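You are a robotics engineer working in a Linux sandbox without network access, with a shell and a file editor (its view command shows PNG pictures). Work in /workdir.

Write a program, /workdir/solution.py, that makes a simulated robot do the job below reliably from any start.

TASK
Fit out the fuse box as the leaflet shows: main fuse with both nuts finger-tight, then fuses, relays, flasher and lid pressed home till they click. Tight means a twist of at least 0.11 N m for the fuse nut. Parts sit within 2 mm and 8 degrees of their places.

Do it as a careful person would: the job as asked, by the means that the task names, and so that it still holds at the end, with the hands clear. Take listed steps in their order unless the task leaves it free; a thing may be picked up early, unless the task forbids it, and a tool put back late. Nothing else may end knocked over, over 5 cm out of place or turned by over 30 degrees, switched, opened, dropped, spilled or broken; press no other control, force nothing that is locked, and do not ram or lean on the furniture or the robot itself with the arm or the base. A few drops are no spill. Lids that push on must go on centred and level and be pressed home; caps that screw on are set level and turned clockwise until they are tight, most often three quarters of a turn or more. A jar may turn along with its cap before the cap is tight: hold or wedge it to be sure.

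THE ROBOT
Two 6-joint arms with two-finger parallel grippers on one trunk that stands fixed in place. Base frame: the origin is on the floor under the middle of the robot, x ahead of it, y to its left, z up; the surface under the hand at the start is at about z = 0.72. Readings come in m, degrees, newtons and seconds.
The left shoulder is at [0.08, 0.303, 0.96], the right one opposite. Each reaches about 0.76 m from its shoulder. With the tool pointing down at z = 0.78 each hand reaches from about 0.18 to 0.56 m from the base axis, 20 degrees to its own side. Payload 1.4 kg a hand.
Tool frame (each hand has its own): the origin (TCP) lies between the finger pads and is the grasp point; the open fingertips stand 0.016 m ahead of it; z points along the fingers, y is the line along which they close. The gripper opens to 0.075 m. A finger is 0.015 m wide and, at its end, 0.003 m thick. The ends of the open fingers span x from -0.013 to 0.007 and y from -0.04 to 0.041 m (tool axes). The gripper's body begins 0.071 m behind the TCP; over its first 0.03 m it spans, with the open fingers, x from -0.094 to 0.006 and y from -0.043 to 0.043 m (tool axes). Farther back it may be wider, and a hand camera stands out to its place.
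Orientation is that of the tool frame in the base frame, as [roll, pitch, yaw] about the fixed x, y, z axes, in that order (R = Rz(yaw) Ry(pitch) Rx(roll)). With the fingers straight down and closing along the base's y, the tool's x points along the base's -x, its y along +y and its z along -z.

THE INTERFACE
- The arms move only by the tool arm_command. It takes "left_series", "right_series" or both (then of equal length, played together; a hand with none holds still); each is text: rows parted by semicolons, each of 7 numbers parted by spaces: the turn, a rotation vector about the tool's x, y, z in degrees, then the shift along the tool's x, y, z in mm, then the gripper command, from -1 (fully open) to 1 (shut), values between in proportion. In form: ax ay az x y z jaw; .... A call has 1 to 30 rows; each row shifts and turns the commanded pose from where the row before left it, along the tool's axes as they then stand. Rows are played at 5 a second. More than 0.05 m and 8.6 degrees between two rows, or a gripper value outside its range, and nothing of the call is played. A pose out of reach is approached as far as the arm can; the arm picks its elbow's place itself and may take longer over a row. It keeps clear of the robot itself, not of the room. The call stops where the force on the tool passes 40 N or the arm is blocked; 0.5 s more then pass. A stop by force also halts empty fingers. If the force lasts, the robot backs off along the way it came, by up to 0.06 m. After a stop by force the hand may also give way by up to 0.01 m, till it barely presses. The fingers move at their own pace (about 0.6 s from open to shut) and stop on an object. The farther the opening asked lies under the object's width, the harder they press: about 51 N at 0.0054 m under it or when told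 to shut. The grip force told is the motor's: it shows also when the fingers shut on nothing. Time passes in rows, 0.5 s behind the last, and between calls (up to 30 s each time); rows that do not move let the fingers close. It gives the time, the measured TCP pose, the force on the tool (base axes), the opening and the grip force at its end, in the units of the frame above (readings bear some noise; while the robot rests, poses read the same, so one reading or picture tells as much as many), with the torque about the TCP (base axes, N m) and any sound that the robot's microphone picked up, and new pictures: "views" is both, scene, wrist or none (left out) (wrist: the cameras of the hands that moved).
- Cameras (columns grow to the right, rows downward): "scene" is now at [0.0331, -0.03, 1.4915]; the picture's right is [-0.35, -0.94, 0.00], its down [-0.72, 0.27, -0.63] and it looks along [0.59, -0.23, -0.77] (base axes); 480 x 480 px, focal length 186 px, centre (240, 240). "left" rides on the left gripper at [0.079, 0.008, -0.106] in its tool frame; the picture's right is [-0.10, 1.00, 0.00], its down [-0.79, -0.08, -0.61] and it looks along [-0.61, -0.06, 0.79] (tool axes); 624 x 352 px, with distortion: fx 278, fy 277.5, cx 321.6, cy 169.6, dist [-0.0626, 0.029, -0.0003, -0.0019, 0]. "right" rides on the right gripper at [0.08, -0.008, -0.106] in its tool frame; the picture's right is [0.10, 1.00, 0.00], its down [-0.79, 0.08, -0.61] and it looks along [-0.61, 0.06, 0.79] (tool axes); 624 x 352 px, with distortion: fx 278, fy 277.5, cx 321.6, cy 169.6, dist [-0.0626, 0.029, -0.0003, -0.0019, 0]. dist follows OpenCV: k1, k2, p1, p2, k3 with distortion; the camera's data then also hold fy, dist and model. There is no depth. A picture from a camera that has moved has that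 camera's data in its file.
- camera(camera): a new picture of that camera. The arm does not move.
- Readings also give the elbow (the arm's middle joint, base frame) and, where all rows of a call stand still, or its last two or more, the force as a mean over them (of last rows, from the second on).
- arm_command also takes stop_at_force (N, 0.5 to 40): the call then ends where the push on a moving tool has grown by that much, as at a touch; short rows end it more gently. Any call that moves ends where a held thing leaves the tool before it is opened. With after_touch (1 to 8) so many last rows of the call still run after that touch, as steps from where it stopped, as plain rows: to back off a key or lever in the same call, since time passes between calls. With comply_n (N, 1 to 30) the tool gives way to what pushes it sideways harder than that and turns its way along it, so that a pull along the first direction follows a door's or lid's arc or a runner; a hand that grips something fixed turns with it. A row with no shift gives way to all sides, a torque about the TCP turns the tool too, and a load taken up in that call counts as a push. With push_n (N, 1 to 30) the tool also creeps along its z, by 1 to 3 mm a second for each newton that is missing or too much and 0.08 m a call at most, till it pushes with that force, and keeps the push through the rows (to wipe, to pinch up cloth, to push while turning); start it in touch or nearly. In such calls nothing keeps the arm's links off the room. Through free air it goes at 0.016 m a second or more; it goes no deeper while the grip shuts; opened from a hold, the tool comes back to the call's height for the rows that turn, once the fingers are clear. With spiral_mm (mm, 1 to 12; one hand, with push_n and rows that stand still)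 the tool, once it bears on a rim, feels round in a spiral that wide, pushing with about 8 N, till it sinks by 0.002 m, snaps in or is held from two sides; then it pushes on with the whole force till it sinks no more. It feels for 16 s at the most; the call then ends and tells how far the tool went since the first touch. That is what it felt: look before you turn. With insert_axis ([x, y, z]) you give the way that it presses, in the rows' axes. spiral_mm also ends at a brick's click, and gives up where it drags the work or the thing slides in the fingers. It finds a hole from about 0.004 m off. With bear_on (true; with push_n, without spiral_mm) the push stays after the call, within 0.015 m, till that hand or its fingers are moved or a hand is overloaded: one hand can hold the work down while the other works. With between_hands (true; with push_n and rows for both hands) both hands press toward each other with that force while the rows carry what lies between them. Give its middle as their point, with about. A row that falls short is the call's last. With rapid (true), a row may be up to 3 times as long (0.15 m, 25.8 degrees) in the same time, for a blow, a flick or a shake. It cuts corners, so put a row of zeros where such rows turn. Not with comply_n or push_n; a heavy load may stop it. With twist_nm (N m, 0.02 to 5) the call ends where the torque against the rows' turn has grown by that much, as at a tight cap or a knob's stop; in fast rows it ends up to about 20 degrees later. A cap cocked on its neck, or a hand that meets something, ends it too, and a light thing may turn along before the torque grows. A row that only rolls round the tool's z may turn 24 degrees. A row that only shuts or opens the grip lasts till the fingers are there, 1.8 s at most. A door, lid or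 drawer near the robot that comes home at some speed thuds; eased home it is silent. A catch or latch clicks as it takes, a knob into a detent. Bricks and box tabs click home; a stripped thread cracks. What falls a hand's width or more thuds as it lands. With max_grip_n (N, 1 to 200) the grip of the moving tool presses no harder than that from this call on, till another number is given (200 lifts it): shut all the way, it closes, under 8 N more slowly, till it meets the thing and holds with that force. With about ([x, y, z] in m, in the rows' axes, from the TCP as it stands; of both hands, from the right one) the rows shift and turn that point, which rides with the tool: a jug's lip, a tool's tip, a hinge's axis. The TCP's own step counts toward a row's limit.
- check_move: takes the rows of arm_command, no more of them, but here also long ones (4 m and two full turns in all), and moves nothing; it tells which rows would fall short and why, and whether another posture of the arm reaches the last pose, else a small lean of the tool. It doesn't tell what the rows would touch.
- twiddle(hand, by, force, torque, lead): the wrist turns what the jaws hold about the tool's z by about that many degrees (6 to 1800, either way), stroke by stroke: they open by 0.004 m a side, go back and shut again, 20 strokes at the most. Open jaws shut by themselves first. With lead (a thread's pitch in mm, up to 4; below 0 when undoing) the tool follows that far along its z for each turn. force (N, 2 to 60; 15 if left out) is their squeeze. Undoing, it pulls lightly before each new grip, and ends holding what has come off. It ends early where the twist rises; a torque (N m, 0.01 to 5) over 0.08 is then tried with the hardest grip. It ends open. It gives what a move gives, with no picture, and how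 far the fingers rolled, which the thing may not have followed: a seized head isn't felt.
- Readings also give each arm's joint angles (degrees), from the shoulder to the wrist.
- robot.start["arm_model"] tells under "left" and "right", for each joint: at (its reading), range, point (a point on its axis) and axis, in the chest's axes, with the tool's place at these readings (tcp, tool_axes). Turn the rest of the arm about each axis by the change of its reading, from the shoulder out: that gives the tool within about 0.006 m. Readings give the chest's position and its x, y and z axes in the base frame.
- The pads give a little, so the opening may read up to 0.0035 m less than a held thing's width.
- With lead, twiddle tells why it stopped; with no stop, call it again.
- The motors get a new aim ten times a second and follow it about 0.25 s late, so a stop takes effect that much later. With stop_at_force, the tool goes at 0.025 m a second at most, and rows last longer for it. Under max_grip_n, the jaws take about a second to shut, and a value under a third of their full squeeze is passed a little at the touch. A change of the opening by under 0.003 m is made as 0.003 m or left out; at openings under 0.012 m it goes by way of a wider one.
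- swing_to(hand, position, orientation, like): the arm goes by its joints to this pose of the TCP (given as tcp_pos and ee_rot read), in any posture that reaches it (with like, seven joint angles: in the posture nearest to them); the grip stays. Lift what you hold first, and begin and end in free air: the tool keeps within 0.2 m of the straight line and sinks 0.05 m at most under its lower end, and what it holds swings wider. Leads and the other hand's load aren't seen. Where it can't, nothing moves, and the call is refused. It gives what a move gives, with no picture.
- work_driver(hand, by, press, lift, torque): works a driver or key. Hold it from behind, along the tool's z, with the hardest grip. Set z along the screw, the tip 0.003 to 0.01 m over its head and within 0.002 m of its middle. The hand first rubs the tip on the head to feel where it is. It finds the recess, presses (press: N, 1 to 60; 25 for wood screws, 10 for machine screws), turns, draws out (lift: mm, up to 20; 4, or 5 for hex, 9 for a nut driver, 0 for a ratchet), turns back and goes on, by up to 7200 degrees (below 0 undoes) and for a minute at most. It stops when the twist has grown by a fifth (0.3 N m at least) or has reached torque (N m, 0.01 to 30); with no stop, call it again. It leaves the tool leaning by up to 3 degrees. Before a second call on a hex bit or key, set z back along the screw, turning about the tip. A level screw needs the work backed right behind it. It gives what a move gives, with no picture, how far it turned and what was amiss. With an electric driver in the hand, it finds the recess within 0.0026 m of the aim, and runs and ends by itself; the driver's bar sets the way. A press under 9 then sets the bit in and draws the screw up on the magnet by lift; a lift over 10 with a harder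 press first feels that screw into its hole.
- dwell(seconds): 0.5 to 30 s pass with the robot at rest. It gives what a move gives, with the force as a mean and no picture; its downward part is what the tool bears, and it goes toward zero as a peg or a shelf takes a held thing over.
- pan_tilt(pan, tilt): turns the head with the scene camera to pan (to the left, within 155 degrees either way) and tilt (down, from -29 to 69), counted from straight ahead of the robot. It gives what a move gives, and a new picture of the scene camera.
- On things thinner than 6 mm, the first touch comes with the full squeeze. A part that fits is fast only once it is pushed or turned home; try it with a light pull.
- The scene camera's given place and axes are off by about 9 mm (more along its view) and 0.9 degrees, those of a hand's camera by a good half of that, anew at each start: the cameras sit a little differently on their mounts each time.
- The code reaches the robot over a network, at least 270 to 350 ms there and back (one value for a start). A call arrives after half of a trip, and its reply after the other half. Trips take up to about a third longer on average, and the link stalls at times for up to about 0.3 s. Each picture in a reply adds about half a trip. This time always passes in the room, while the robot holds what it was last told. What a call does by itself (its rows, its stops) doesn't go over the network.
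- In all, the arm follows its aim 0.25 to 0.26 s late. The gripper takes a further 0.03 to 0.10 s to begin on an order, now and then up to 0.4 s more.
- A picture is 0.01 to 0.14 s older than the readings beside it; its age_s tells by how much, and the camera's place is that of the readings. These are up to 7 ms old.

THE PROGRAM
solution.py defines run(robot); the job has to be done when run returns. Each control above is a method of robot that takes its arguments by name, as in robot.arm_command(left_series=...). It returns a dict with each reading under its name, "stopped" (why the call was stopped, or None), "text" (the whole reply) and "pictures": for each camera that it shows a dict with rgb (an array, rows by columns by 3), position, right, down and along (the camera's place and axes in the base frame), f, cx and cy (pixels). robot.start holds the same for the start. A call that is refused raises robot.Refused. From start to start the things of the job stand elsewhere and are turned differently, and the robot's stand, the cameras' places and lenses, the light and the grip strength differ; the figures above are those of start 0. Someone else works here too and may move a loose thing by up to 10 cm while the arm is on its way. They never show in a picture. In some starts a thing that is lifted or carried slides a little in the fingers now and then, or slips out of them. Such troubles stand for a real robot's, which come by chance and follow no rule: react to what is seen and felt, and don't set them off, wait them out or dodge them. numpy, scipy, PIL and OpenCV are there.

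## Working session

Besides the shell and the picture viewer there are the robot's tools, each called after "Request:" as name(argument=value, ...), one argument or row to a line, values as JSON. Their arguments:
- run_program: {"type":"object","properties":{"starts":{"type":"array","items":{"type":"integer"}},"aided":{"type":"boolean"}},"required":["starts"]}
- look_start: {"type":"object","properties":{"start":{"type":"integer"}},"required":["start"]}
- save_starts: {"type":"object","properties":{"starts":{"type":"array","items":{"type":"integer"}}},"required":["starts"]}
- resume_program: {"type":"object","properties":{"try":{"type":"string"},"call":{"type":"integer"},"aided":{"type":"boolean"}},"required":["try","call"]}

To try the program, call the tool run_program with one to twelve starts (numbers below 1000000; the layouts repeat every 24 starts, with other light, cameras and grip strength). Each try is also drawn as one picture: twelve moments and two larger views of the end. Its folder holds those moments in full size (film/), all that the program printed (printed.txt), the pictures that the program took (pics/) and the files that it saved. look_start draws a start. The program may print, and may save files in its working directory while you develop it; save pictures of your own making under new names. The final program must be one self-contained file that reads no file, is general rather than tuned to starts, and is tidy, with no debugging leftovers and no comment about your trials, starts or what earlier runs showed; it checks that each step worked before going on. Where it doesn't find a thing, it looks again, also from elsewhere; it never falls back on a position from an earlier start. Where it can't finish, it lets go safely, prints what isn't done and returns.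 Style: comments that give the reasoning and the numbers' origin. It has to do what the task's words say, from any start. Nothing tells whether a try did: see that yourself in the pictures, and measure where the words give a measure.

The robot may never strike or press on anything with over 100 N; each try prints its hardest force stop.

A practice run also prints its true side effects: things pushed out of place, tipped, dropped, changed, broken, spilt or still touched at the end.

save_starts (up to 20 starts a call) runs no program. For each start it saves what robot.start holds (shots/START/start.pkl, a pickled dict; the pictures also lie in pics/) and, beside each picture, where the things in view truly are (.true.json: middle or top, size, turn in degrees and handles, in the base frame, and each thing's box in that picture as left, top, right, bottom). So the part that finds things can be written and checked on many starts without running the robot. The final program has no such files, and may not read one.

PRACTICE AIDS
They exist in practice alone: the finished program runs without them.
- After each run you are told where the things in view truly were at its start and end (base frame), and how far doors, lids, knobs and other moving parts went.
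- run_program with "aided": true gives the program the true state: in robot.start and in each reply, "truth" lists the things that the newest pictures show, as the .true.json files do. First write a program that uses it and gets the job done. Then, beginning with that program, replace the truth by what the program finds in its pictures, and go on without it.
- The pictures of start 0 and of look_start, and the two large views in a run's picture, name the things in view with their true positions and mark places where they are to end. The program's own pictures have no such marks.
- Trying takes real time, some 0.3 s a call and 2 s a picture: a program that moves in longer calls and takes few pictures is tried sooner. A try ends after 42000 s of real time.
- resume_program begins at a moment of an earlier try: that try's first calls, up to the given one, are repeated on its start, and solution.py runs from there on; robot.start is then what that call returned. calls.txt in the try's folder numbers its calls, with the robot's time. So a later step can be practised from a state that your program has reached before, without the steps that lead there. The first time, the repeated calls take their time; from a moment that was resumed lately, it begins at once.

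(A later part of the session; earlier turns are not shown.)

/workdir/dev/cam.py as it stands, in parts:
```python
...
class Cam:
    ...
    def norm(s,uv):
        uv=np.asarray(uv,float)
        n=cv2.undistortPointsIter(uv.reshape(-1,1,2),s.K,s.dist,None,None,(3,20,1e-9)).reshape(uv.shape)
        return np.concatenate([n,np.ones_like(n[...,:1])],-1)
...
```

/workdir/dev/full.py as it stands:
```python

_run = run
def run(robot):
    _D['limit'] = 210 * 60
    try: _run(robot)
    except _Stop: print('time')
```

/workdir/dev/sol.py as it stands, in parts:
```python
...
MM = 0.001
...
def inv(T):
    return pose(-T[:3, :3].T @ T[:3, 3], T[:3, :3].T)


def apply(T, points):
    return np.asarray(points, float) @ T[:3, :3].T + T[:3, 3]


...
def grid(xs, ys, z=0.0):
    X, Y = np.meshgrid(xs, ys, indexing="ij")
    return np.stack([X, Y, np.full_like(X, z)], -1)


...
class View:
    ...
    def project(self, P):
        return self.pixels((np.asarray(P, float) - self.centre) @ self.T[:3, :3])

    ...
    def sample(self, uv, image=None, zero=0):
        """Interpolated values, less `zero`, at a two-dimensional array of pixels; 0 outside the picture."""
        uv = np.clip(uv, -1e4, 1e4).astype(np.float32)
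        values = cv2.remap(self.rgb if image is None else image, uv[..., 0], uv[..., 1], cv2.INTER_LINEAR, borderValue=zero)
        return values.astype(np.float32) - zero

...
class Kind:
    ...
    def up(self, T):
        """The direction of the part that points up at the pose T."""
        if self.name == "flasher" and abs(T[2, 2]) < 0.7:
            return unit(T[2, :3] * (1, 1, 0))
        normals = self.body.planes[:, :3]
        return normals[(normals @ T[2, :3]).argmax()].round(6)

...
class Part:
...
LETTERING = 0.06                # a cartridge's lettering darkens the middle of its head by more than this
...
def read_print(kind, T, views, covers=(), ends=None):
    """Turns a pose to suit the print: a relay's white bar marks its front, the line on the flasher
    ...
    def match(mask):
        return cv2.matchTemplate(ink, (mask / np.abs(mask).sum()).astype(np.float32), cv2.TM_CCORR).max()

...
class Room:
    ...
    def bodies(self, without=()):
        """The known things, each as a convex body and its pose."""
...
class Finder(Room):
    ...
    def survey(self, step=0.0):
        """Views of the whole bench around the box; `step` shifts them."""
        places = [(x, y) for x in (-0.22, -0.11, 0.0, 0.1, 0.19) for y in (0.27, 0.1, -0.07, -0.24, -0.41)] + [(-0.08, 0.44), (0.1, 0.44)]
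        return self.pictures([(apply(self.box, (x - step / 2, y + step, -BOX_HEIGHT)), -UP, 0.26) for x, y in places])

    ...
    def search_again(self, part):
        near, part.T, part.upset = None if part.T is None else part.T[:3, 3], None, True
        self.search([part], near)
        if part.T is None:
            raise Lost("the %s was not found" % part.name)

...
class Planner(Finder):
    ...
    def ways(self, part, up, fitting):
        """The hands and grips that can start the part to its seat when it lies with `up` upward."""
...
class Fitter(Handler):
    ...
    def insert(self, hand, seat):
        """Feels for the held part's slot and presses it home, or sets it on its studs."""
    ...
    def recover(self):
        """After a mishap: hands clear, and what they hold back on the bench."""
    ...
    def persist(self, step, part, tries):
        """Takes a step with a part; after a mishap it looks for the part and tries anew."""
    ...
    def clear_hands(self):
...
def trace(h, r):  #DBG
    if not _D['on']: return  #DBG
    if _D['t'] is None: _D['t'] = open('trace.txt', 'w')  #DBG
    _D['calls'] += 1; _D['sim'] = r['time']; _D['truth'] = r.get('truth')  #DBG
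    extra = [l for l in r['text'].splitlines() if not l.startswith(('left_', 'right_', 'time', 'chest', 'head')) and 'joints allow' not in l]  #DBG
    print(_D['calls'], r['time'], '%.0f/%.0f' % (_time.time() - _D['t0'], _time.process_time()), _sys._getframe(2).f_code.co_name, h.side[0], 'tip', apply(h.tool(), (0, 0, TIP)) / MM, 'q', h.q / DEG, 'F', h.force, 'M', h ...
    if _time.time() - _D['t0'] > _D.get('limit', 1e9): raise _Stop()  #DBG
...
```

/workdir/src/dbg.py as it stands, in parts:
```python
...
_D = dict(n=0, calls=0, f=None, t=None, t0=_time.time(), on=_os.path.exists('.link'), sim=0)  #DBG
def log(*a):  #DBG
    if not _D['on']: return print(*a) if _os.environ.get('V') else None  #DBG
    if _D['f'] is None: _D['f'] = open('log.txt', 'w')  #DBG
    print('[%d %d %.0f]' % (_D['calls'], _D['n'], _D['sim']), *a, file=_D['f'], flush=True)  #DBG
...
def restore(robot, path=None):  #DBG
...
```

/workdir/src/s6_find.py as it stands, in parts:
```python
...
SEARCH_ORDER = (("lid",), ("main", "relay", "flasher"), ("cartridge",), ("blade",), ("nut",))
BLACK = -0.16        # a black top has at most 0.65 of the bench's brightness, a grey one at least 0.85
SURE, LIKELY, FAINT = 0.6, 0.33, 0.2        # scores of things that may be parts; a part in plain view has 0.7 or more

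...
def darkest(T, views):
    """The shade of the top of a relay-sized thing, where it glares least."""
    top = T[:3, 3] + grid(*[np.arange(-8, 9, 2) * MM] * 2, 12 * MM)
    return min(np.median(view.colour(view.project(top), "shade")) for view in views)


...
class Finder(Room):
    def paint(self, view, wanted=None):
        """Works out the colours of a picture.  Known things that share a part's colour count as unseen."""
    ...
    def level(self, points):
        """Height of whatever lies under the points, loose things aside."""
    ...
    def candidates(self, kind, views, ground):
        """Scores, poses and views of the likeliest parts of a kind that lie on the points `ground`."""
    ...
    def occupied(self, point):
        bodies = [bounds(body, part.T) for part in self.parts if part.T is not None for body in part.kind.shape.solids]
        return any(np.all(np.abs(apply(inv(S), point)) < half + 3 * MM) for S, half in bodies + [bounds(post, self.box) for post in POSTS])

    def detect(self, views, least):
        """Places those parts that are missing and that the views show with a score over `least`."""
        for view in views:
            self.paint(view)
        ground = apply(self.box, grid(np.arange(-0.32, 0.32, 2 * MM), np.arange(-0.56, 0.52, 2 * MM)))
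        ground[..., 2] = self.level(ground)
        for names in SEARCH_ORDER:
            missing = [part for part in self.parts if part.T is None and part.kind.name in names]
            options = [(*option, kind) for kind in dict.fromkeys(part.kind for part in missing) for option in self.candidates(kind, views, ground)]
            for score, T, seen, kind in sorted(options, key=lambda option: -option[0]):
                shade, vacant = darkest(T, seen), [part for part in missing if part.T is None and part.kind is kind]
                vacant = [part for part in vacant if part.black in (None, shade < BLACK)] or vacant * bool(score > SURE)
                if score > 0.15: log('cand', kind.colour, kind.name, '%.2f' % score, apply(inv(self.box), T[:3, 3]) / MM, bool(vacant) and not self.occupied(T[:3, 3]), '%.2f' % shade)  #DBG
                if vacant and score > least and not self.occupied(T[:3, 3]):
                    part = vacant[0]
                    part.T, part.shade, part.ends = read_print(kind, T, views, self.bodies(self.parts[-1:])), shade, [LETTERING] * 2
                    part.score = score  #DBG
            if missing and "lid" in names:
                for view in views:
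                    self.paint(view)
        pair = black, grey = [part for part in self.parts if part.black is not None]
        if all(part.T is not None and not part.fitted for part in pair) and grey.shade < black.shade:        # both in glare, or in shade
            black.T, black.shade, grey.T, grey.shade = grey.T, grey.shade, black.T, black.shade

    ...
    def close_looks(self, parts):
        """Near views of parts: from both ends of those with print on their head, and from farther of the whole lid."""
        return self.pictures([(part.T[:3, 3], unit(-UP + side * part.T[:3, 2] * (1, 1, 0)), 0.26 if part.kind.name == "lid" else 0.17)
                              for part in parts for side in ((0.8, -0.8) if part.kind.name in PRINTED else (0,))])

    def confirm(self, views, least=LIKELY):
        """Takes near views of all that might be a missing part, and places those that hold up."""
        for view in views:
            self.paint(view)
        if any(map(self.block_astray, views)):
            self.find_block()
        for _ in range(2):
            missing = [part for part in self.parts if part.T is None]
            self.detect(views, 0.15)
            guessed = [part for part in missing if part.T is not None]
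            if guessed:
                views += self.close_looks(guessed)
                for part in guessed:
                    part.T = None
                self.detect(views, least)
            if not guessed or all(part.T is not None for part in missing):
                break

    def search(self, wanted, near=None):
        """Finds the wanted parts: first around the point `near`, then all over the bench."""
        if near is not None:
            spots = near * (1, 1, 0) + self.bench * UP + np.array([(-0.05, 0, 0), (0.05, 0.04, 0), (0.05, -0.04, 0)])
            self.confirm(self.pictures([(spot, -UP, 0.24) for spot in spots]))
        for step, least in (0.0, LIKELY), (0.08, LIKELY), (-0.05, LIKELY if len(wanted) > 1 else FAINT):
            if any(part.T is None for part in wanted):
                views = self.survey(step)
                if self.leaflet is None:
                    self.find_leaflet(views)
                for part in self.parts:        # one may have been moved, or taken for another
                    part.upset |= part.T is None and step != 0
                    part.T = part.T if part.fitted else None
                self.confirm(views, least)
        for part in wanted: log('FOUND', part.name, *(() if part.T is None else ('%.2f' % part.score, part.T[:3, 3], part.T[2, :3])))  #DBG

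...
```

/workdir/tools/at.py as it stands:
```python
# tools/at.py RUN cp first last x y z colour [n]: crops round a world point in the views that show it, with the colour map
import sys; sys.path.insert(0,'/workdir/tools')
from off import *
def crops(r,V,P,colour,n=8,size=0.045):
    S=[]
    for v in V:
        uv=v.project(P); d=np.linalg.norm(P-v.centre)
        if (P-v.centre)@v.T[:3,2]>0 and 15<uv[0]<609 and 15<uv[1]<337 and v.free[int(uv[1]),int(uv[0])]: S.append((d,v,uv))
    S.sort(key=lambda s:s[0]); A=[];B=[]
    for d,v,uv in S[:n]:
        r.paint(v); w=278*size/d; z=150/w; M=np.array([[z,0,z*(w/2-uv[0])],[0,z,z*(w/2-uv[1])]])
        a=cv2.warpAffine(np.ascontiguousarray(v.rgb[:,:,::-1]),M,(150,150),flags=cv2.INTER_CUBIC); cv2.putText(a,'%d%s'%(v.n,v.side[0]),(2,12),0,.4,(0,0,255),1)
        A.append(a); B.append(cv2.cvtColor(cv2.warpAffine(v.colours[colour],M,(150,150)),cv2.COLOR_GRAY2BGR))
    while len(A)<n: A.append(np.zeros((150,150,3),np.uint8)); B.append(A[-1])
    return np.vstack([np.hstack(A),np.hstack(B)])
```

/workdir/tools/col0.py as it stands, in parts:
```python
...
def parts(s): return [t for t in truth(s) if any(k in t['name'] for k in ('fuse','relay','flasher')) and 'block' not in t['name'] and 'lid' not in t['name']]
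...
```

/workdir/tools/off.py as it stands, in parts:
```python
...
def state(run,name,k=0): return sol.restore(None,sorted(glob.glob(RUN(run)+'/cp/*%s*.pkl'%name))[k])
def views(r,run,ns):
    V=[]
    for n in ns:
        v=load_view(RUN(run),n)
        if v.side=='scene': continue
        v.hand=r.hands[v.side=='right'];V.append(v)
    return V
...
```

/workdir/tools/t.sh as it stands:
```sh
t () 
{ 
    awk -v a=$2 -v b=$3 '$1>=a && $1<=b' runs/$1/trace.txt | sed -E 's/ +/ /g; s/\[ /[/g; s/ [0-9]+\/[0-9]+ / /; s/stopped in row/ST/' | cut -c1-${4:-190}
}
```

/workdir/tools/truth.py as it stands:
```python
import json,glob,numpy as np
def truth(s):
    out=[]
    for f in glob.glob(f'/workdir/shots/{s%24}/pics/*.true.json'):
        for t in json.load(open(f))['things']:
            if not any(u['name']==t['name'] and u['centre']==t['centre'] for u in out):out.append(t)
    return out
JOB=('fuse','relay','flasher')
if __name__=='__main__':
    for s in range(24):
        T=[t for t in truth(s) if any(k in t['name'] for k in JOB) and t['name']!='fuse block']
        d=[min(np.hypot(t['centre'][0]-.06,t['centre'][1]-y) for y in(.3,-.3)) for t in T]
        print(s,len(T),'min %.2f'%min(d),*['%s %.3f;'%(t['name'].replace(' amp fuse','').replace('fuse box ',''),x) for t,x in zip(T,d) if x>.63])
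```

```bash
cd /workdir; tools/ed dev/full.py <<'E'
cut('s6','    def detect','            if missing and "lid"','''    def detect(self, views, least, anew=()):
        """Places those parts that are missing, or to be placed `anew`, and that the views show with a score over `least`."""
        for part in anew:
            part.T = None
        for view in views:
            self.paint(view)
        ground = apply(self.box, grid(np.arange(-0.32, 0.32, 2 * MM), np.arange(-0.56, 0.52, 2 * MM)))
        ground[..., 2] = self.level(ground)
        for names in SEARCH_ORDER:
            missing, options = [part for part in self.parts if part.T is None and part.kind.name in names], []
            for kind in dict.fromkeys(part.kind for part in missing):
                for score, T, seen in self.candidates(kind, views, ground):
                    shade = darkest(T, seen)
                    options += [(score * (1 if part.black in (None, shade < BLACK) else 0.55), T, shade, part) for part in missing if part.kind is kind]
            for score, T, shade, part in sorted(options, key=lambda option: -option[0]):
                if score > 0.15 and part.T is None: log('cand', part.kind.colour, part.kind.name, '%.2f' % score, apply(inv(self.box), T[:3, 3]) / MM, not self.occupied(T[:3, 3]), '%.2f' % shade)  #DBG
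                if part.T is None and score > least and not self.occupied(T[:3, 3]):
                    part.T, part.shade, part.ends = read_print(part.kind, T, views, self.bodies(self.parts[-1:])), shade, [LETTERING] * 2
                    part.score = score  #DBG
''')
sub('s6','SURE, LIKELY, FAINT = 0.6, 0.33, 0.2        # scores of things that may be parts; a part in plain view has 0.7 or more','LIKELY, FAINT = 0.33, 0.2        # scores of things that may be parts; a part in plain view has 0.5 or more')
cut('s6','        for _ in range(2):\n            missing = [part for part in self.parts if part.T is None]','    def search(','''        unsure = [part for part in self.parts if part.T is None]
        for _ in range(2):
            self.detect(views, 0.15, unsure)
            guessed = [part for part in unsure if part.T is not None]
            if not guessed:
                break
            checked = np.array([part.T[:3, 3] for part in guessed])
            views += self.close_looks(guessed)
            self.detect(views, least, guessed)
            unsure = [part for part in unsure if part.T is None or np.linalg.norm(checked - part.T[:3, 3], axis=1).min() > 0.02]
            if not unsure:
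                break

''')
E
sed -n '/def confirm/,/def locate/p' src/s6_find.py; cat dev/e23.py; cat src/dbg.py | sed -n '/def checkpoint/,$p'; grep -n checkpoint runs/064_start1004/log.txt | head -4; grep -n checkpoint runs/064_start1010/log.txt | sed -n '17,22p'
```

```text
    def confirm(self, views, least=LIKELY):
        """Takes near views of all that might be a missing part, and places those that hold up."""
        for view in views:
            self.paint(view)
        if any(map(self.block_astray, views)):
            self.find_block()
        unsure = [part for part in self.parts if part.T is None]
        for _ in range(2):
            self.detect(views, 0.15, unsure)
            guessed = [part for part in unsure if part.T is not None]
            if not guessed:
                break
            checked = np.array([part.T[:3, 3] for part in guessed])
            views += self.close_looks(guessed)
            self.detect(views, least, guessed)
            unsure = [part for part in unsure if part.T is None or np.linalg.norm(checked - part.T[:3, 3], axis=1).min() > 0.02]
            if not unsure:
                break

    def search(self, wanted, near=None):
        """Finds the wanted parts: first around the point `near`, then all over the bench."""
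        if near is not None:
            spots = near * (1, 1, 0) + self.bench * UP + np.array([(-0.05, 0, 0), (0.05, 0.04, 0), (0.05, -0.04, 0)])
            self.confirm(self.pictures([(spot, -UP, 0.24) for spot in spots]))
        for step, least in (0.0, LIKELY), (0.08, LIKELY), (-0.05, LIKELY if len(wanted) > 1 else FAINT):
            if any(part.T is None for part in wanted):
                views = self.survey(step)
                if self.leaflet is None:
                    self.find_leaflet(views)
                for part in self.parts:        # one may have been moved, or taken for another
                    part.upset |= part.T is None and step != 0
                    part.T = part.T if part.fitted else None
                self.confirm(views, least)
        for part in wanted: log('FOUND', part.name, *(() if part.T is None else ('%.2f' % part.score, part.T[:3, 3], part.T[2, :3])))  #DBG

    def search_again(self, part):
        near, part.T, part.upset = None if part.T is None else part.T[:3, 3], None, True
        self.search([part], near)
        if part.T is None:
            raise Lost("the %s was not found" % part.name)

    def locate(self, part, view, read=True):

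def run(robot):
    r = restore(robot); _D['limit'] = 25 * 60
    try:
        for p in r.parts[1:3]:
            if not p.done: r.persist(r.fit, p, 3)
    except _Stop: print('time')
def checkpoint(obj, name):  #DBG
    if not _D['on']: return  #DBG
    _D['robot'] = obj.robot; _os.makedirs('cp', exist_ok=True); log('checkpoint', name)  #DBG
    _P(open('cp/%09.1f_%s.pkl' % (_D['sim'], name.replace(' ', '_')), 'wb')).dump(obj)  #DBG
def restore(robot, path=None):  #DBG
    import glob; _D['robot'] = robot  #DBG
    if path is None:  #DBG
        c = glob.glob('/workdir/runs/*_start%s/cp/*.pkl' % _os.getcwd().split('start')[-1])  #DBG
        path = min(sorted(c)[::-1], key=lambda f: round(abs(float(f.split('/')[-1].split('_')[0]) - robot.start['time']), 1))  #DBG
    log('restore', path, robot and robot.start['time']); obj = _U(open(path, 'rb')).load()  #DBG
    if getattr(obj, 'block', None) is None: obj.block = obj.box @ BLOCK_PLACE  #DBG
    for p in obj.parts: p.__dict__.setdefault('shunned', []); p.__dict__.setdefault('upset', False); p.__dict__.setdefault('ends', None)  #DBG
    for h in obj.hands: h.errors = np.r_[h.errors, 0][:18]  #DBG
    for h in obj.hands if robot else (): q = h.q; h.read(robot.start); log('drift', (h.q - q) / DEG)  #DBG
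    return obj  #DBG
_S = []  #DBG
def shot(v, shapes, text='', centre=None, size=None):  #DBG
    if not _D['on']: return  #DBG
    if size is None: size = float(np.clip(2.6 * 278 * (shapes[0][0].high - shapes[0][0].low).max() / np.linalg.norm(shapes[0][1][:3, 3] - v.centre), 60, 400))  #DBG
    _os.makedirs('s', exist_ok=True); _S.append(0)  #DBG
    cv2.imwrite('s/%04d_%d.jpg' % (len(_S), v.n), cv2.resize(draw(v, shapes, centre, size, 240.01 / size, '%d%s %s' % (v.n, v.hand.side[0], text)), (240, 240)))  #DBG
def keep_held(v, kind, T, r):  #DBG
    if not _D['on']: return  #DBG
    _os.makedirs('h', exist_ok=True); _pk.dump(([k for k, x in KINDS.items() if x is kind][0], T, [(h.tool(), h.opening, h.load is not None) for h in r.hands]), open('h/%04d.pkl' % v.n, 'wb'))  #DBG
17:[96 31 239] checkpoint calibrated
355:[569 184 1370] checkpoint found
399:[657 202 1653] checkpoint trouble
412:[689 209 1740] checkpoint trouble
898:[1548 492 3368] checkpoint done fan relay
914:[1591 499 3456] checkpoint above pump relay
939:[1617 512 3498] checkpoint done pump relay
962:[1675 521 3616] checkpoint trouble
1085:[2015 631 4300] checkpoint trouble
1099:[2070 638 4415] checkpoint above 10 A fuse of slot 1
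```

```bash
cd /workdir; tools/ed <<'E'
sub('src/dbg.py',"p.__dict__.setdefault('ends', None)  #DBG","p.__dict__.setdefault('ends', None); p.__dict__.setdefault('shade', -0.3 * bool(p.black)); p.doubted = np.inf; p.black = None if p.name == 'flasher' else p.black  #DBG")
E
cat > dev/e24.py <<'E'

def run(robot):
    r = restore(robot); _D['limit'] = 25 * 60
    try:
        if '1004' in _os.getcwd():
            r.search(r.parts)
            r.persist(r.fit, r.parts[-1], 5)
        else:
            p = r.parts[8]; r.recover(); r.search_again(p)
            r.persist(r.fit, p, 4)
        r.clear_hands()
    except _Stop: print('time')
E
tools/build dev/e24.py; grep -n "limit" src/dbg.py | cut -c1-220
```

```text
14:    if _time.time() - _D['t0'] > _D.get('limit', 1e9): raise _Stop()  #DBG
```

```bash
cd /workdir; sed -i "s/_D\['limit'\] = 25 \* 60/_D['limit'] = 25 * 60; _D['t0'] = _time.time()/" dev/e24.py; tools/build dev/e24.py; tail -14 solution.py | head -4
```

```text
    if not _D['on']: return  #DBG
    _os.makedirs('h', exist_ok=True); _pk.dump(([k for k, x in KINDS.items() if x is kind][0], T, [(h.tool(), h.opening, h.load is not None) for h in r.hands]), open('h/%04d.pkl' % v.n, 'wb'))  #DBG

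def run(robot):
```

Request:
resume_program(
  try="064_start1004",
  call=569,
)

```text
start 1004: the program ran to its end; ended at 1940 s after 259 calls; force stops 0; side effects: none; picture: runs/065_start1004/film.png
truly, at the start (base frame, m): main fuse middle [0.431, 0.236, 0.726], turned -125.0 degrees; ten amp fuse middle [0.423, -0.47, 0.722], turned 98.0 degrees; fifteen amp fuse middle [0.574, -0.508, 0.722], turned 16.0 degrees; twenty amp fuse middle [0.67, -0.073, 0.722], turned 155.0 degrees; ten amp fuse middle [0.315, -0.223, 0.722], turned 175.0 degrees; fifteen amp fuse middle [0.335, -0.437, 0.722], turned -60.0 degrees; five amp fuse middle [0.441, -0.23, 0.722], turned -134.0 degrees; twenty amp fuse middle [0.661, -0.208, 0.722], turned 2.0 degrees; horn relay middle [0.291, -0.333, 0.734], turned -3.0 degrees; fan relay middle [0.612, -0.106, 0.734], turned -123.0 degrees; pump relay middle [0.474, -0.517, 0.734], turned 88.0 degrees; flasher unit middle [0.682, -0.299, 0.734], turned -26.0 degrees; cartridge fuse middle [0.592, -0.228, 0.726], turned -45.0 degrees; cartridge fuse middle [0.496, 0.022, 0.729], turned 116.0 degrees; fuse nut middle [0.535, 0.061, 0.725], turned 32.0 degrees; fuse nut middle [0.371, -0.053, 0.725], turned -79.0 degrees
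truly, at the end (base frame, m): main fuse middle [0.479, 0.201, 0.726], turned -125.0 degrees; ten amp fuse middle [0.423, -0.47, 0.722], turned 98.0 degrees; fifteen amp fuse middle [0.574, -0.508, 0.722], turned 16.0 degrees; ten amp fuse middle [0.315, -0.223, 0.722], turned 175.0 degrees; thirty amp fuse middle [0.251, -0.392, 0.722], turned 120.0 degrees; fifteen amp fuse middle [0.335, -0.437, 0.722], turned -60.0 degrees; twenty amp fuse middle [0.661, -0.208, 0.722], turned 2.0 degrees; horn relay middle [0.291, -0.333, 0.734], turned -3.0 degrees; fan relay middle [0.612, -0.106, 0.734], turned -123.0 degrees; pump relay middle [0.474, -0.517, 0.734], turned 88.0 degrees; flasher unit middle [0.682, -0.299, 0.734], turned -26.0 degrees; cartridge fuse middle [0.592, -0.228, 0.726], turned -45.0 degrees; cartridge fuse middle [0.496, 0.022, 0.729], turned 116.0 degrees; fuse nut middle [0.535, 0.061, 0.725], turned 32.0 degrees; fuse nut middle [0.371, -0.053, 0.725], turned -79.0 degrees; fuse box lid middle [0.502, -0.102, 0.772], turned 84.0 degrees
```

```bash
cd /workdir; ls runs | tail -3; tools/st 065_start1004; grep -E 'FOUND|TROUBLE|MOVED|snap' runs/065_start1004/log.txt | cut -c1-110 | tail -26; tail -13 solution.py
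```

```text
064_start1050
064_start1055
065_start1004
065_start1004 calls 253 sim 1929 PLP.9=lid
[157 51 1728] FOUND main fuse 0.72 [0.48 0.2  0.73] [0. 0. 1.]
[157 51 1728] FOUND left nut 0.94 [0.54 0.06 0.72] [0. 0. 1.]
[157 51 1728] FOUND right nut 0.84 [ 0.37 -0.05  0.72] [0. 0. 1.]
[157 51 1728] FOUND 30 A cartridge 0.90 [ 0.59 -0.23  0.73] [ 1. -0. -0.]
[157 51 1728] FOUND 40 A cartridge 0.99 [0.5  0.02 0.73] [ 0.97  0.22 -0.08]
[157 51 1728] FOUND horn relay 0.74 [ 0.29 -0.33  0.73] [ 0. -1. -0.]
[157 51 1728] FOUND fan relay 0.87 [ 0.62 -0.1   0.73] [ 0. -1. -0.]
[157 51 1728] FOUND pump relay 0.86 [ 0.48 -0.52  0.73] [-0. -1. -0.]
[157 51 1728] FOUND flasher 0.49 [ 0.68 -0.31  0.73] [ 0.21 -0.98 -0.  ]
[157 51 1728] FOUND 10 A fuse of slot 1 0.91 [ 0.31 -0.22  0.72] [0. 1. 0.]
[157 51 1728] FOUND 15 A fuse of slot 2 0.93 [ 0.58 -0.51  0.72] [-0.  1.  0.]
[157 51 1728] FOUND 20 A fuse of slot 3 0.95 [ 0.67 -0.07  0.72] [0. 1. 0.]
[157 51 1728] FOUND 10 A fuse of slot 4 0.89 [ 0.42 -0.47  0.72] [-0.02  1.   -0.  ]
[157 51 1728] FOUND 30 A fuse of slot 5 0.93 [ 0.25 -0.39  0.72] [-0.  1. -0.]
[157 51 1728] FOUND 15 A fuse of slot 6 0.93 [ 0.34 -0.44  0.72] [ 0.  1. -0.]
[157 51 1728] FOUND 5 A fuse of slot 7 0.82 [ 0.44 -0.23  0.72] [-0.07  1.    0.02]
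[157 51 1728] FOUND 20 A fuse of slot 8 0.91 [ 0.67 -0.21  0.72] [-0.  1.  0.]
[157 51 1728] FOUND lid 0.89 [0.72 0.18 0.77] [-0. -0.  1.]
[251 78 1925] at [ 1.02 -0.84 -0.88] [-0.32 -0.76 -0.22] [0.3  0.67 6.05] heard: snap
    _os.makedirs('h', exist_ok=True); _pk.dump(([k for k, x in KINDS.items() if x is kind][0], T, [(h.tool(), h.opening, h.load is not None) for h in r.hands]), open('h/%04d.pkl' % v.n, 'wb'))  #DBG

def run(robot):
    r = restore(robot); _D['limit'] = 25 * 60; _D['t0'] = _time.time()
    try:
        if '1004' in _os.getcwd():
            r.search(r.parts)
            r.persist(r.fit, r.parts[-1], 5)
        else:
            p = r.parts[8]; r.recover(); r.search_again(p)
            r.persist(r.fit, p, 4)
        r.clear_hands()
    except _Stop: print('time')
```

```bash
cd /workdir; python3 - <<'E'
import re,numpy as np
for l in open('runs/064_start1004/trace.txt'):
    m=re.match(r'(\d+) \S+ \S+ (\w) tip \[([^]]*)\].*?F \[([^]]*)\]',l)
    if m and 569<int(m[1])<1720:
        t=np.array(m[3].split(),float); F=np.array(m[4].split(),float)
        if np.hypot(t[0]-722,t[1]-180)<170 and t[2]<830: print(m[1],m[2],t.round(),F.round(1))
E
cat dev/e21.py; cat > /tmp/a.py <<'E'
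import sys; sys.path.insert(0,'/workdir/tools')
from at import *
run='064_start1004'; r=state(run,'found'); r.parts[-1].T=None
A,B=np.array([.722,.180,.772]),np.array([.742,.109,.772]); o=[]
for n in range(185,441):
  for v in views(r,run,[n]):
    uv=v.project(np.array([A,B]))
    if all((P-v.centre)@v.T[:3,2]>0 for P in (A,B)) and (v.sample(uv[None],v.free)>0).all() and (uv>5).all() and (uv<(619,347)).all():
        o.append('%d%s:%d/%d'%(n,v.side[0],*v.sample(uv[None])[0].mean(1)))
print(*o)
E
python3 /tmp/a.py
```

```text
def check(h, T):
    d = between(h.forward(h.command), h.forward(h.solve(T)))
    return h.robot.check_move(**{h.side + '_series': ' '.join('%.3f' % v for v in (*d[3:] / DEG, *d[:3] / MM, h.jaw))})['text']

def guard_map(r):
    h = r.hands[0]; h.set_opening(.025)
    r.travel(h, h.solve(pose((.30, .35, .80), attitudes(0.))))
    for lean, roll, side in [(-40, 0, 0), (-35, 0, 0), (-30, 0, 0), (-40, 30, 0), (-40, -30, 0), (-40, 60, 0), (-40, 90, 0), (-30, 60, 0), (-30, 90, 0), (-20, 90, 0), (-10, 90, 0), (0, 90, 0), (0, 0, 0), (-50, 90, 0), (-50, 45, 0)]:
        R = attitudes(0., lean * DEG, roll * DEG, side * DEG); at = lambda x, z=.724: pose((x, .35, z), R) @ shift(z=-TIP)
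        try: h.follow(h.arc(h.solve(at(.31, .80)))); h.rebase()
        except Trouble as e: log('  ', e); continue
        lo, hi, why = .12, .30, ''
        for _ in range(7):
            x = (lo + hi) / 2
            try: t = check(h, at(x))
            except Trouble as e: t = 'short ' + str(e)
            if 'every row is in reach' not in t: lo, why = x, t
            else: hi = x
        pts, rad = gripper_points(.025); q = h.solve(at(hi))
        log('MAP', lean, roll, side, '%.0f' % (hi / MM), 'guard %.0f plate %.0f' % tuple(clearances(h.forward(q)[None], pts, rad, [bounds(b, np.eye(4))])[0] / MM for b in (GUARD, PLATE)), why[:200].replace('\n', '|'))

def run(robot):
    s, r = fresh(robot); _D['limit'] = 26 * 60
    for p in r.parts: p.doubted = p.done = False
    plan = {24: [7, 9, 8], 25: [5, 3, 15], 27: [0, 1, 2], 34: [8, 4, 6], 36: [17, 13], 43: [0, 2, 3]}
    todo = [r.parts[k] for k in plan.get(s, [])]
    def in_hand(self, hand, T):
        if hand.load in todo:
            todo.remove(hand.load)
            if not hand.load.kind.flat: self.travel(hand, hand.solve(T))
            else:
                path = self.route(hand, hand.solve(T)); self.park(self.other(hand)); hand.follow(path[:max(1, len(path) // 4)])
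            log('DROP', hand.load.name, hand.tool()[:3, 3]); hand.set_opening(hand.opening + .012); hand.play([hand.command] * 5); hand.jaw = 1.; hand.play([hand.command] * 4)
            hand.check_load()
        Finder.in_hand(self, hand, T)
    Fitter.in_hand = in_hand; Fitter.screw = lambda self, part: None
    try:
        if s == 42: return guard_map(r)
        if s == 23:
            r.find_block(); log('block', between(r.box @ BLOCK_PLACE, r.block) / U6)
            r.persist(r.fit, r.parts[12], 2)
        for k in plan.get(s, []): r.persist(r.fit, r.parts[k], 3)
    except _Stop: print('time')
185r:69/200 186r:81/243 192l:127/167 193l:102/48 194r:140/31 195r:158/30 196r:147/38 197r:123/47 198r:90/33 199r:109/66 201r:134/89 202r:164/95 206r:168/63 208r:123/84 209r:178/100 210r:177/106 211r:204/108 216r:151/90 217r:217/111 218l:99/47 219l:86/41 272r:209/48 273r:226/51 274r:221/50 275r:215/46 276r:202/40 277r:205/46 278r:218/49 279r:212/46 280r:204/41 281r:219/48 282r:232/54 283r:203/44 284r:218/49 285r:212/45 286r:216/49 287r:231/55 288r:227/43 289r:239/51 290r:219/56 291r:238/56 292r:229/56 293r:230/59 294r:162/48 295r:231/54 296r:203/48 297r:202/50 298r:167/54 299r:252/54 300r:229/50 301r:213/56 302r:169/57 303r:157/53 304r:252/52 305r:253/55 306r:254/60 308r:254/54 309r:255/53 310r:228/55 311r:252/54 312r:253/54 313r:255/56 314r:253/49 315r:254/59 316r:253/52 318r:254/61 320r:251/55 323r:252/56 324r:254/54 325r:254/56 326r:251/57 328r:254/55 329r:254/58 330r:253/43 331r:253/47 332r:252/46 333r:252/46 338r:239/47 339r:210/55 343r:244/42 344r:199/51 348r:243/42 349r:195/53 353r:235/46 354r:171/83 361r:188/89 366r:179/86 371r:192/91 394r:146/86 395r:110/42 397r:98/61 402r:168/56 407r:163/59 412r:155/54 440l:98/54
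```

```bash
cd /workdir; source tools/t.sh; t 064_start1004 581 606 130 | grep ' l tip'; grep -n "def fresh" -A14 src/dbg.py dev/*.py | cut -c1-200 | head -24; python3 - <<'E'
import sys; sys.path.insert(0,'/workdir/tools')
from truth import truth
print([t for t in truth(1004) if 'lid' in t['name']])
E
```

```text
598 1471.8 send l tip [779.2 165.87 805.69] q [15.77 78.33 42.22 1.52 96.31 -88.68] F [-0.1 0.4 2. ] M [-0.01 0.02 0.04] op 0.075 
599 1472.8 rebase l tip [779.74 167.16 806.93] q [15.7 78.28 42.17 1.48 96.49 -88.69] F [0.2 -1. 1.2] M [-0.01 0.06 0.02] op 0.075
600 1473.9 send l tip [779.8 167.15 806.93] q [15.7 78.29 42.19 1.41 96.49 -88.7 ] F [0.17 0.07 0.87] M [0.03 0.03 0. ] op 0.075 0
601 1481.1 send l tip [721.33 105.68 834.01] q [18.51 67.92 43.69 26.68 110.9 94.51] F [3.97 -0.96 -0.75] M [-0.02 -0.07 -0.02] op
602 1482.2 send l tip [721.64 106.01 833.07] q [18.48 68.11 43.51 26.72 110.92 94.6 ] F [-0.3 0.2 -0.1] M [-0.02 0.02 0. ] op 0.07
603 1483.3 rebase l tip [721.67 106.56 832.64] q [18.41 68.11 43.58 26.68 110.81 94.61] F [-1.2 0.3 0.1] M [0.01 -0.02 0.02] op 0.
604 1484.4 send l tip [721.69 106.63 832.64] q [18.4 68.1 43.58 26.68 110.81 94.61] F [-0.55 -0.27 0.35] M [0. 0.02 0.01] op 0.075
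606 1521.7 send l tip [252.11 361.28 937.42] q [-11.18 -6.5 116.91 69.9 91.6 -27.69] F [-1.5 -0.1 0.4] M [0. 0.04 -0.01] op 0.075 
dev/e14.py:2:def fresh(robot, name='found'):
dev/e14.py-3-    import glob
dev/e14.py-4-    s = int(_os.getcwd().split('start')[-1]); r = restore(robot, sorted(glob.glob('/workdir/runs/*_start%d/cp/*_%s.pkl' % (s, name)))[-1])
dev/e14.py-5-    for h in r.hands: h.command = h.q.copy()
dev/e14.py-6-    for p, n in zip(r.parts, parts_list()): p.__dict__ = {**n.__dict__, **p.__dict__, "seat": n.seat}
dev/e14.py-7-    return s, r
[]
```

```bash
cd /workdir; cat > dev/e24.py <<'E'

def fresh(robot, name='found'):
    import glob
    s = int(_os.getcwd().split('start')[-1]); r = restore(robot, sorted(glob.glob('/workdir/runs/*_start%d/cp/*_%s.pkl' % (s, name)))[-1])
    for h in r.hands: h.command = h.q.copy()
    return s, r

def run(robot):
    s, r = fresh(robot); _D['limit'] = 14 * 60; p = r.parts[8]
    Fitter.ways = lambda self, part, up, fitting: Planner.ways(self, part, up, fitting) if up[2] < -0.5 else []
    try:
        r.search_again(p)
        r.persist(r.fit, p, 4)
    except _Stop: print('time')
E
tools/ed dev/e24.py <<'E'
sub('s6','''                views = self.survey(step)
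''','''                views = self.survey(step) + self.close_looks([lid for lid in self.parts[-1:] if lid.T is not None])        # the arms must know of it
''')
E
```

```text
(no output)
```

Request:
run_program(
  starts=[1010,1025,1006,1050],
)

```text
start 1010: the program ran to its end; ended at 710 s after 297 calls; force stops 0; side effects: none; picture: runs/066_start1010/film.png
truly, at the start (base frame, m): main fuse middle [0.479, 0.305, 0.726], turned 67.0 degrees; ten amp fuse middle [0.57, -0.134, 0.722], turned -86.0 degrees; fifteen amp fuse middle [0.3, -0.262, 0.722], turned -134.0 degrees; twenty amp fuse middle [0.609, 0.004, 0.722], turned -73.0 degrees; ten amp fuse middle [0.336, -0.318, 0.722], turned 149.0 degrees; thirty amp fuse middle [0.398, 0.034, 0.722], turned -42.0 degrees; fifteen amp fuse middle [0.304, -0.055, 0.722], turned 6.0 degrees; five amp fuse middle [0.341, -0.098, 0.722], turned 133.0 degrees; twenty amp fuse middle [0.389, -0.133, 0.722], turned 143.0 degrees; horn relay middle [0.531, -0.439, 0.734], turned 36.0 degrees; fan relay middle [0.243, -0.285, 0.734], turned 75.0 degrees; pump relay middle [0.274, -0.203, 0.734], turned 77.0 degrees; flasher unit middle [0.485, -0.127, 0.734], turned -113.0 degrees; cartridge fuse middle [0.389, -0.018, 0.726], turned -27.0 degrees; cartridge fuse middle [0.61, -0.046, 0.726], turned 123.0 degrees; fuse nut middle [0.274, 0.115, 0.725], turned 129.0 degrees
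truly, at the end (base frame, m): main fuse middle [0.479, 0.305, 0.726], turned 67.0 degrees; fifteen amp fuse middle [0.3, -0.262, 0.722], turned -134.0 degrees; ten amp fuse middle [0.336, -0.318, 0.722], turned 149.0 degrees; thirty amp fuse middle [0.398, 0.034, 0.722], turned -42.0 degrees; fifteen amp fuse middle [0.304, -0.055, 0.722], turned 6.0 degrees; five amp fuse middle [0.341, -0.098, 0.722], turned 133.0 degrees; twenty amp fuse middle [0.389, -0.133, 0.722], turned 143.0 degrees; horn relay middle [0.531, -0.439, 0.734], turned 36.0 degrees; fan relay middle [0.243, -0.285, 0.734], turned 75.0 degrees; pump relay middle [0.274, -0.203, 0.734], turned 77.0 degrees; flasher unit middle [0.315, 0.021, 0.734], turned -67.0 degrees; cartridge fuse middle [0.389, -0.018, 0.726], turned -27.0 degrees; cartridge fuse middle [0.61, -0.046, 0.726], turned 123.0 degrees; fuse nut middle [0.274, 0.115, 0.725], turned 129.0 degrees; fuse nut middle [0.49, 0.178, 0.725], turned 5.0 degrees; fuse box lid middle [0.609, 0.282, 0.749], turned -99.0 degrees
time

start 1025: the program ran to its end; ended at 307 s after 141 calls; force stops 0; side effects: none; picture: runs/066_start1025/film.png
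truly, at the start (base frame, m): main fuse middle [0.294, 0.214, 0.726], turned 113.0 degrees; ten amp fuse middle [0.285, -0.235, 0.722], turned -101.0 degrees; fifteen amp fuse middle [0.264, -0.344, 0.722], turned 82.0 degrees; twenty amp fuse middle [0.373, -0.473, 0.722], turned -36.0 degrees; ten amp fuse middle [0.203, -0.179, 0.722], turned -51.0 degrees; thirty amp fuse middle [0.356, -0.044, 0.722], turned 75.0 degrees; fifteen amp fuse middle [0.533, -0.312, 0.722], turned 21.0 degrees; five amp fuse middle [0.404, 0.153, 0.722], turned -18.0 degrees; twenty amp fuse middle [0.548, -0.147, 0.722], turned 10.0 degrees; horn relay middle [0.371, -0.407, 0.734], turned 69.0 degrees; fan relay middle [0.607, -0.028, 0.734], turned -65.0 degrees; pump relay middle [0.481, -0.414, 0.734], turned -13.0 degrees; flasher unit middle [0.552, -0.236, 0.734], turned -59.0 degrees; cartridge fuse middle [0.598, -0.126, 0.726], turned 62.0 degrees; cartridge fuse middle [0.252, -0.176, 0.726], turned 37.0 degrees; fuse nut middle [0.415, 0.277, 0.725], turned 112.0 degrees
truly, at the end (base frame, m): main fuse middle [0.294, 0.214, 0.726], turned 113.0 degrees; fifteen amp fuse middle [0.264, -0.344, 0.722], turned 82.0 degrees; fifteen amp fuse middle [0.533, -0.312, 0.722], turned 21.0 degrees; twenty amp fuse middle [0.548, -0.147, 0.722], turned 10.0 degrees; horn relay middle [0.371, -0.407, 0.734], turned 69.0 degrees; fan relay middle [0.607, -0.028, 0.734], turned -65.0 degrees; pump relay middle [0.481, -0.414, 0.734], turned -13.0 degrees; flasher unit middle [0.493, -0.087, 0.756], turned -102.0 degrees; cartridge fuse middle [0.598, -0.126, 0.726], turned 62.0 degrees; cartridge fuse middle [0.252, -0.176, 0.726], turned 37.0 degrees; fuse box lid middle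 [0.599, 0.267, 0.749], turned 78.0 degrees; fuse block middle [0.42, -0.26, 0.728], turned -103.0 degrees; fuse box leaflet middle [0.802, -0.025, 0.853], turned -108.0 degrees

start 1006: the program ran to its end; ended at 562 s after 252 calls; force stops 0; side effects: none; picture: runs/066_start1006/film.png
truly, at the start (base frame, m): main fuse middle [0.224, 0.024, 0.726], turned 57.0 degrees; ten amp fuse middle [0.57, -0.251, 0.722], turned -32.0 degrees; fifteen amp fuse middle [0.338, -0.022, 0.722], turned -140.0 degrees; twenty amp fuse middle [0.475, -0.465, 0.722], turned -148.0 degrees; ten amp fuse middle [0.595, -0.095, 0.722], turned 60.0 degrees; thirty amp fuse middle [0.633, -0.113, 0.722], turned 119.0 degrees; fifteen amp fuse middle [0.571, 0.006, 0.722], turned -166.0 degrees; five amp fuse middle [0.342, -0.103, 0.722], turned 107.0 degrees; twenty amp fuse middle [0.433, -0.514, 0.722], turned -10.0 degrees; horn relay middle [0.569, -0.302, 0.734], turned -109.0 degrees; fan relay middle [0.305, -0.159, 0.734], turned 149.0 degrees; pump relay middle [0.281, -0.348, 0.734], turned -21.0 degrees; flasher unit middle [0.203, -0.16, 0.734], turned -82.0 degrees; cartridge fuse middle [0.558, -0.155, 0.726], turned -124.0 degrees; fuse nut middle [0.273, -0.033, 0.725], turned -172.0 degrees; fuse nut middle [0.314, 0.028, 0.725], turned 15.0 degrees
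truly, at the end (base frame, m): main fuse middle [0.224, 0.024, 0.726], turned 57.0 degrees; ten amp fuse middle [0.57, -0.251, 0.722], turned -32.0 degrees; fifteen amp fuse middle [0.338, -0.022, 0.722], turned -140.0 degrees; ten amp fuse middle [0.595, -0.095, 0.722], turned 60.0 degrees; thirty amp fuse middle [0.633, -0.113, 0.722], turned 119.0 degrees; five amp fuse middle [0.342, -0.103, 0.722], turned 107.0 degrees; horn relay middle [0.569, -0.302, 0.734], turned -109.0 degrees; fan relay middle [0.305, -0.159, 0.734], turned 149.0 degrees; pump relay middle [0.281, -0.348, 0.734], turned -21.0 degrees; flasher unit middle [0.488, -0.142, 0.756], turned -100.0 degrees; cartridge fuse middle [0.546, -0.388, 0.726], turned -159.0 degrees; cartridge fuse middle [0.558, -0.155, 0.726], turned -124.0 degrees; fuse nut middle [0.273, -0.033, 0.725], turned -172.0 degrees; fuse nut middle [0.314, 0.028, 0.725], turned 15.0 degrees; fuse box lid middle [0.562, 0.125, 0.749], turned 177.0 degrees; fuse block middle [0.426, -0.319, 0.728], turned -99.0 degrees

start 1050: the program ran to its end; ended at 429 s after 185 calls; force stops 0; side effects: none; picture: runs/066_start1050/film.png
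truly, at the start (base frame, m): main fuse middle [0.247, 0.086, 0.726], turned 18.0 degrees; ten amp fuse middle [0.69, 0.167, 0.722], turned 16.0 degrees; fifteen amp fuse middle [0.655, 0.092, 0.722], turned 23.0 degrees; twenty amp fuse middle [0.729, 0.094, 0.722], turned -153.0 degrees; ten amp fuse middle [0.72, -0.011, 0.722], turned -135.0 degrees; thirty amp fuse middle [0.505, 0.116, 0.727], turned -50.0 degrees; fifteen amp fuse middle [0.507, 0.097, 0.722], turned 60.0 degrees; five amp fuse middle [0.339, -0.009, 0.722], turned 12.0 degrees; twenty amp fuse middle [0.364, -0.083, 0.722], turned -170.0 degrees; horn relay middle [0.613, 0.202, 0.734], turned -125.0 degrees; fan relay middle [0.277, 0.04, 0.734], turned -108.0 degrees; pump relay middle [0.509, 0.248, 0.734], turned 11.0 degrees; flasher unit middle [0.353, 0.078, 0.734], turned -55.0 degrees; cartridge fuse middle [0.441, -0.114, 0.726], turned -134.0 degrees; cartridge fuse middle [0.692, 0.018, 0.726], turned 86.0 degrees; fuse nut middle [0.373, 0.038, 0.725], turned 146.0 degrees
truly, at the end (base frame, m): main fuse middle [0.247, 0.086, 0.726], turned 18.0 degrees; ten amp fuse middle [0.69, 0.167, 0.722], turned 16.0 degrees; fifteen amp fuse middle [0.655, 0.092, 0.722], turned 23.0 degrees; twenty amp fuse middle [0.729, 0.094, 0.722], turned -153.0 degrees; ten amp fuse middle [0.72, -0.011, 0.722], turned -135.0 degrees; thirty amp fuse middle [0.505, 0.116, 0.727], turned -50.0 degrees; fifteen amp fuse middle [0.507, 0.097, 0.722], turned 60.0 degrees; five amp fuse middle [0.339, -0.009, 0.722], turned 12.0 degrees; twenty amp fuse middle [0.364, -0.083, 0.722], turned -170.0 degrees; horn relay middle [0.613, 0.202, 0.734], turned -125.0 degrees; fan relay middle [0.277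, 0.04, 0.734], turned -108.0 degrees; pump relay middle [0.509, 0.248, 0.734], turned 11.0 degrees; flasher unit middle [0.476, 0.159, 0.756], turned 118.0 degrees; cartridge fuse middle [0.441, -0.114, 0.726], turned -134.0 degrees; cartridge fuse middle [0.692, 0.018, 0.726], turned 86.0 degrees; fuse nut middle [0.373, 0.038, 0.725], turned 146.0 degrees
```

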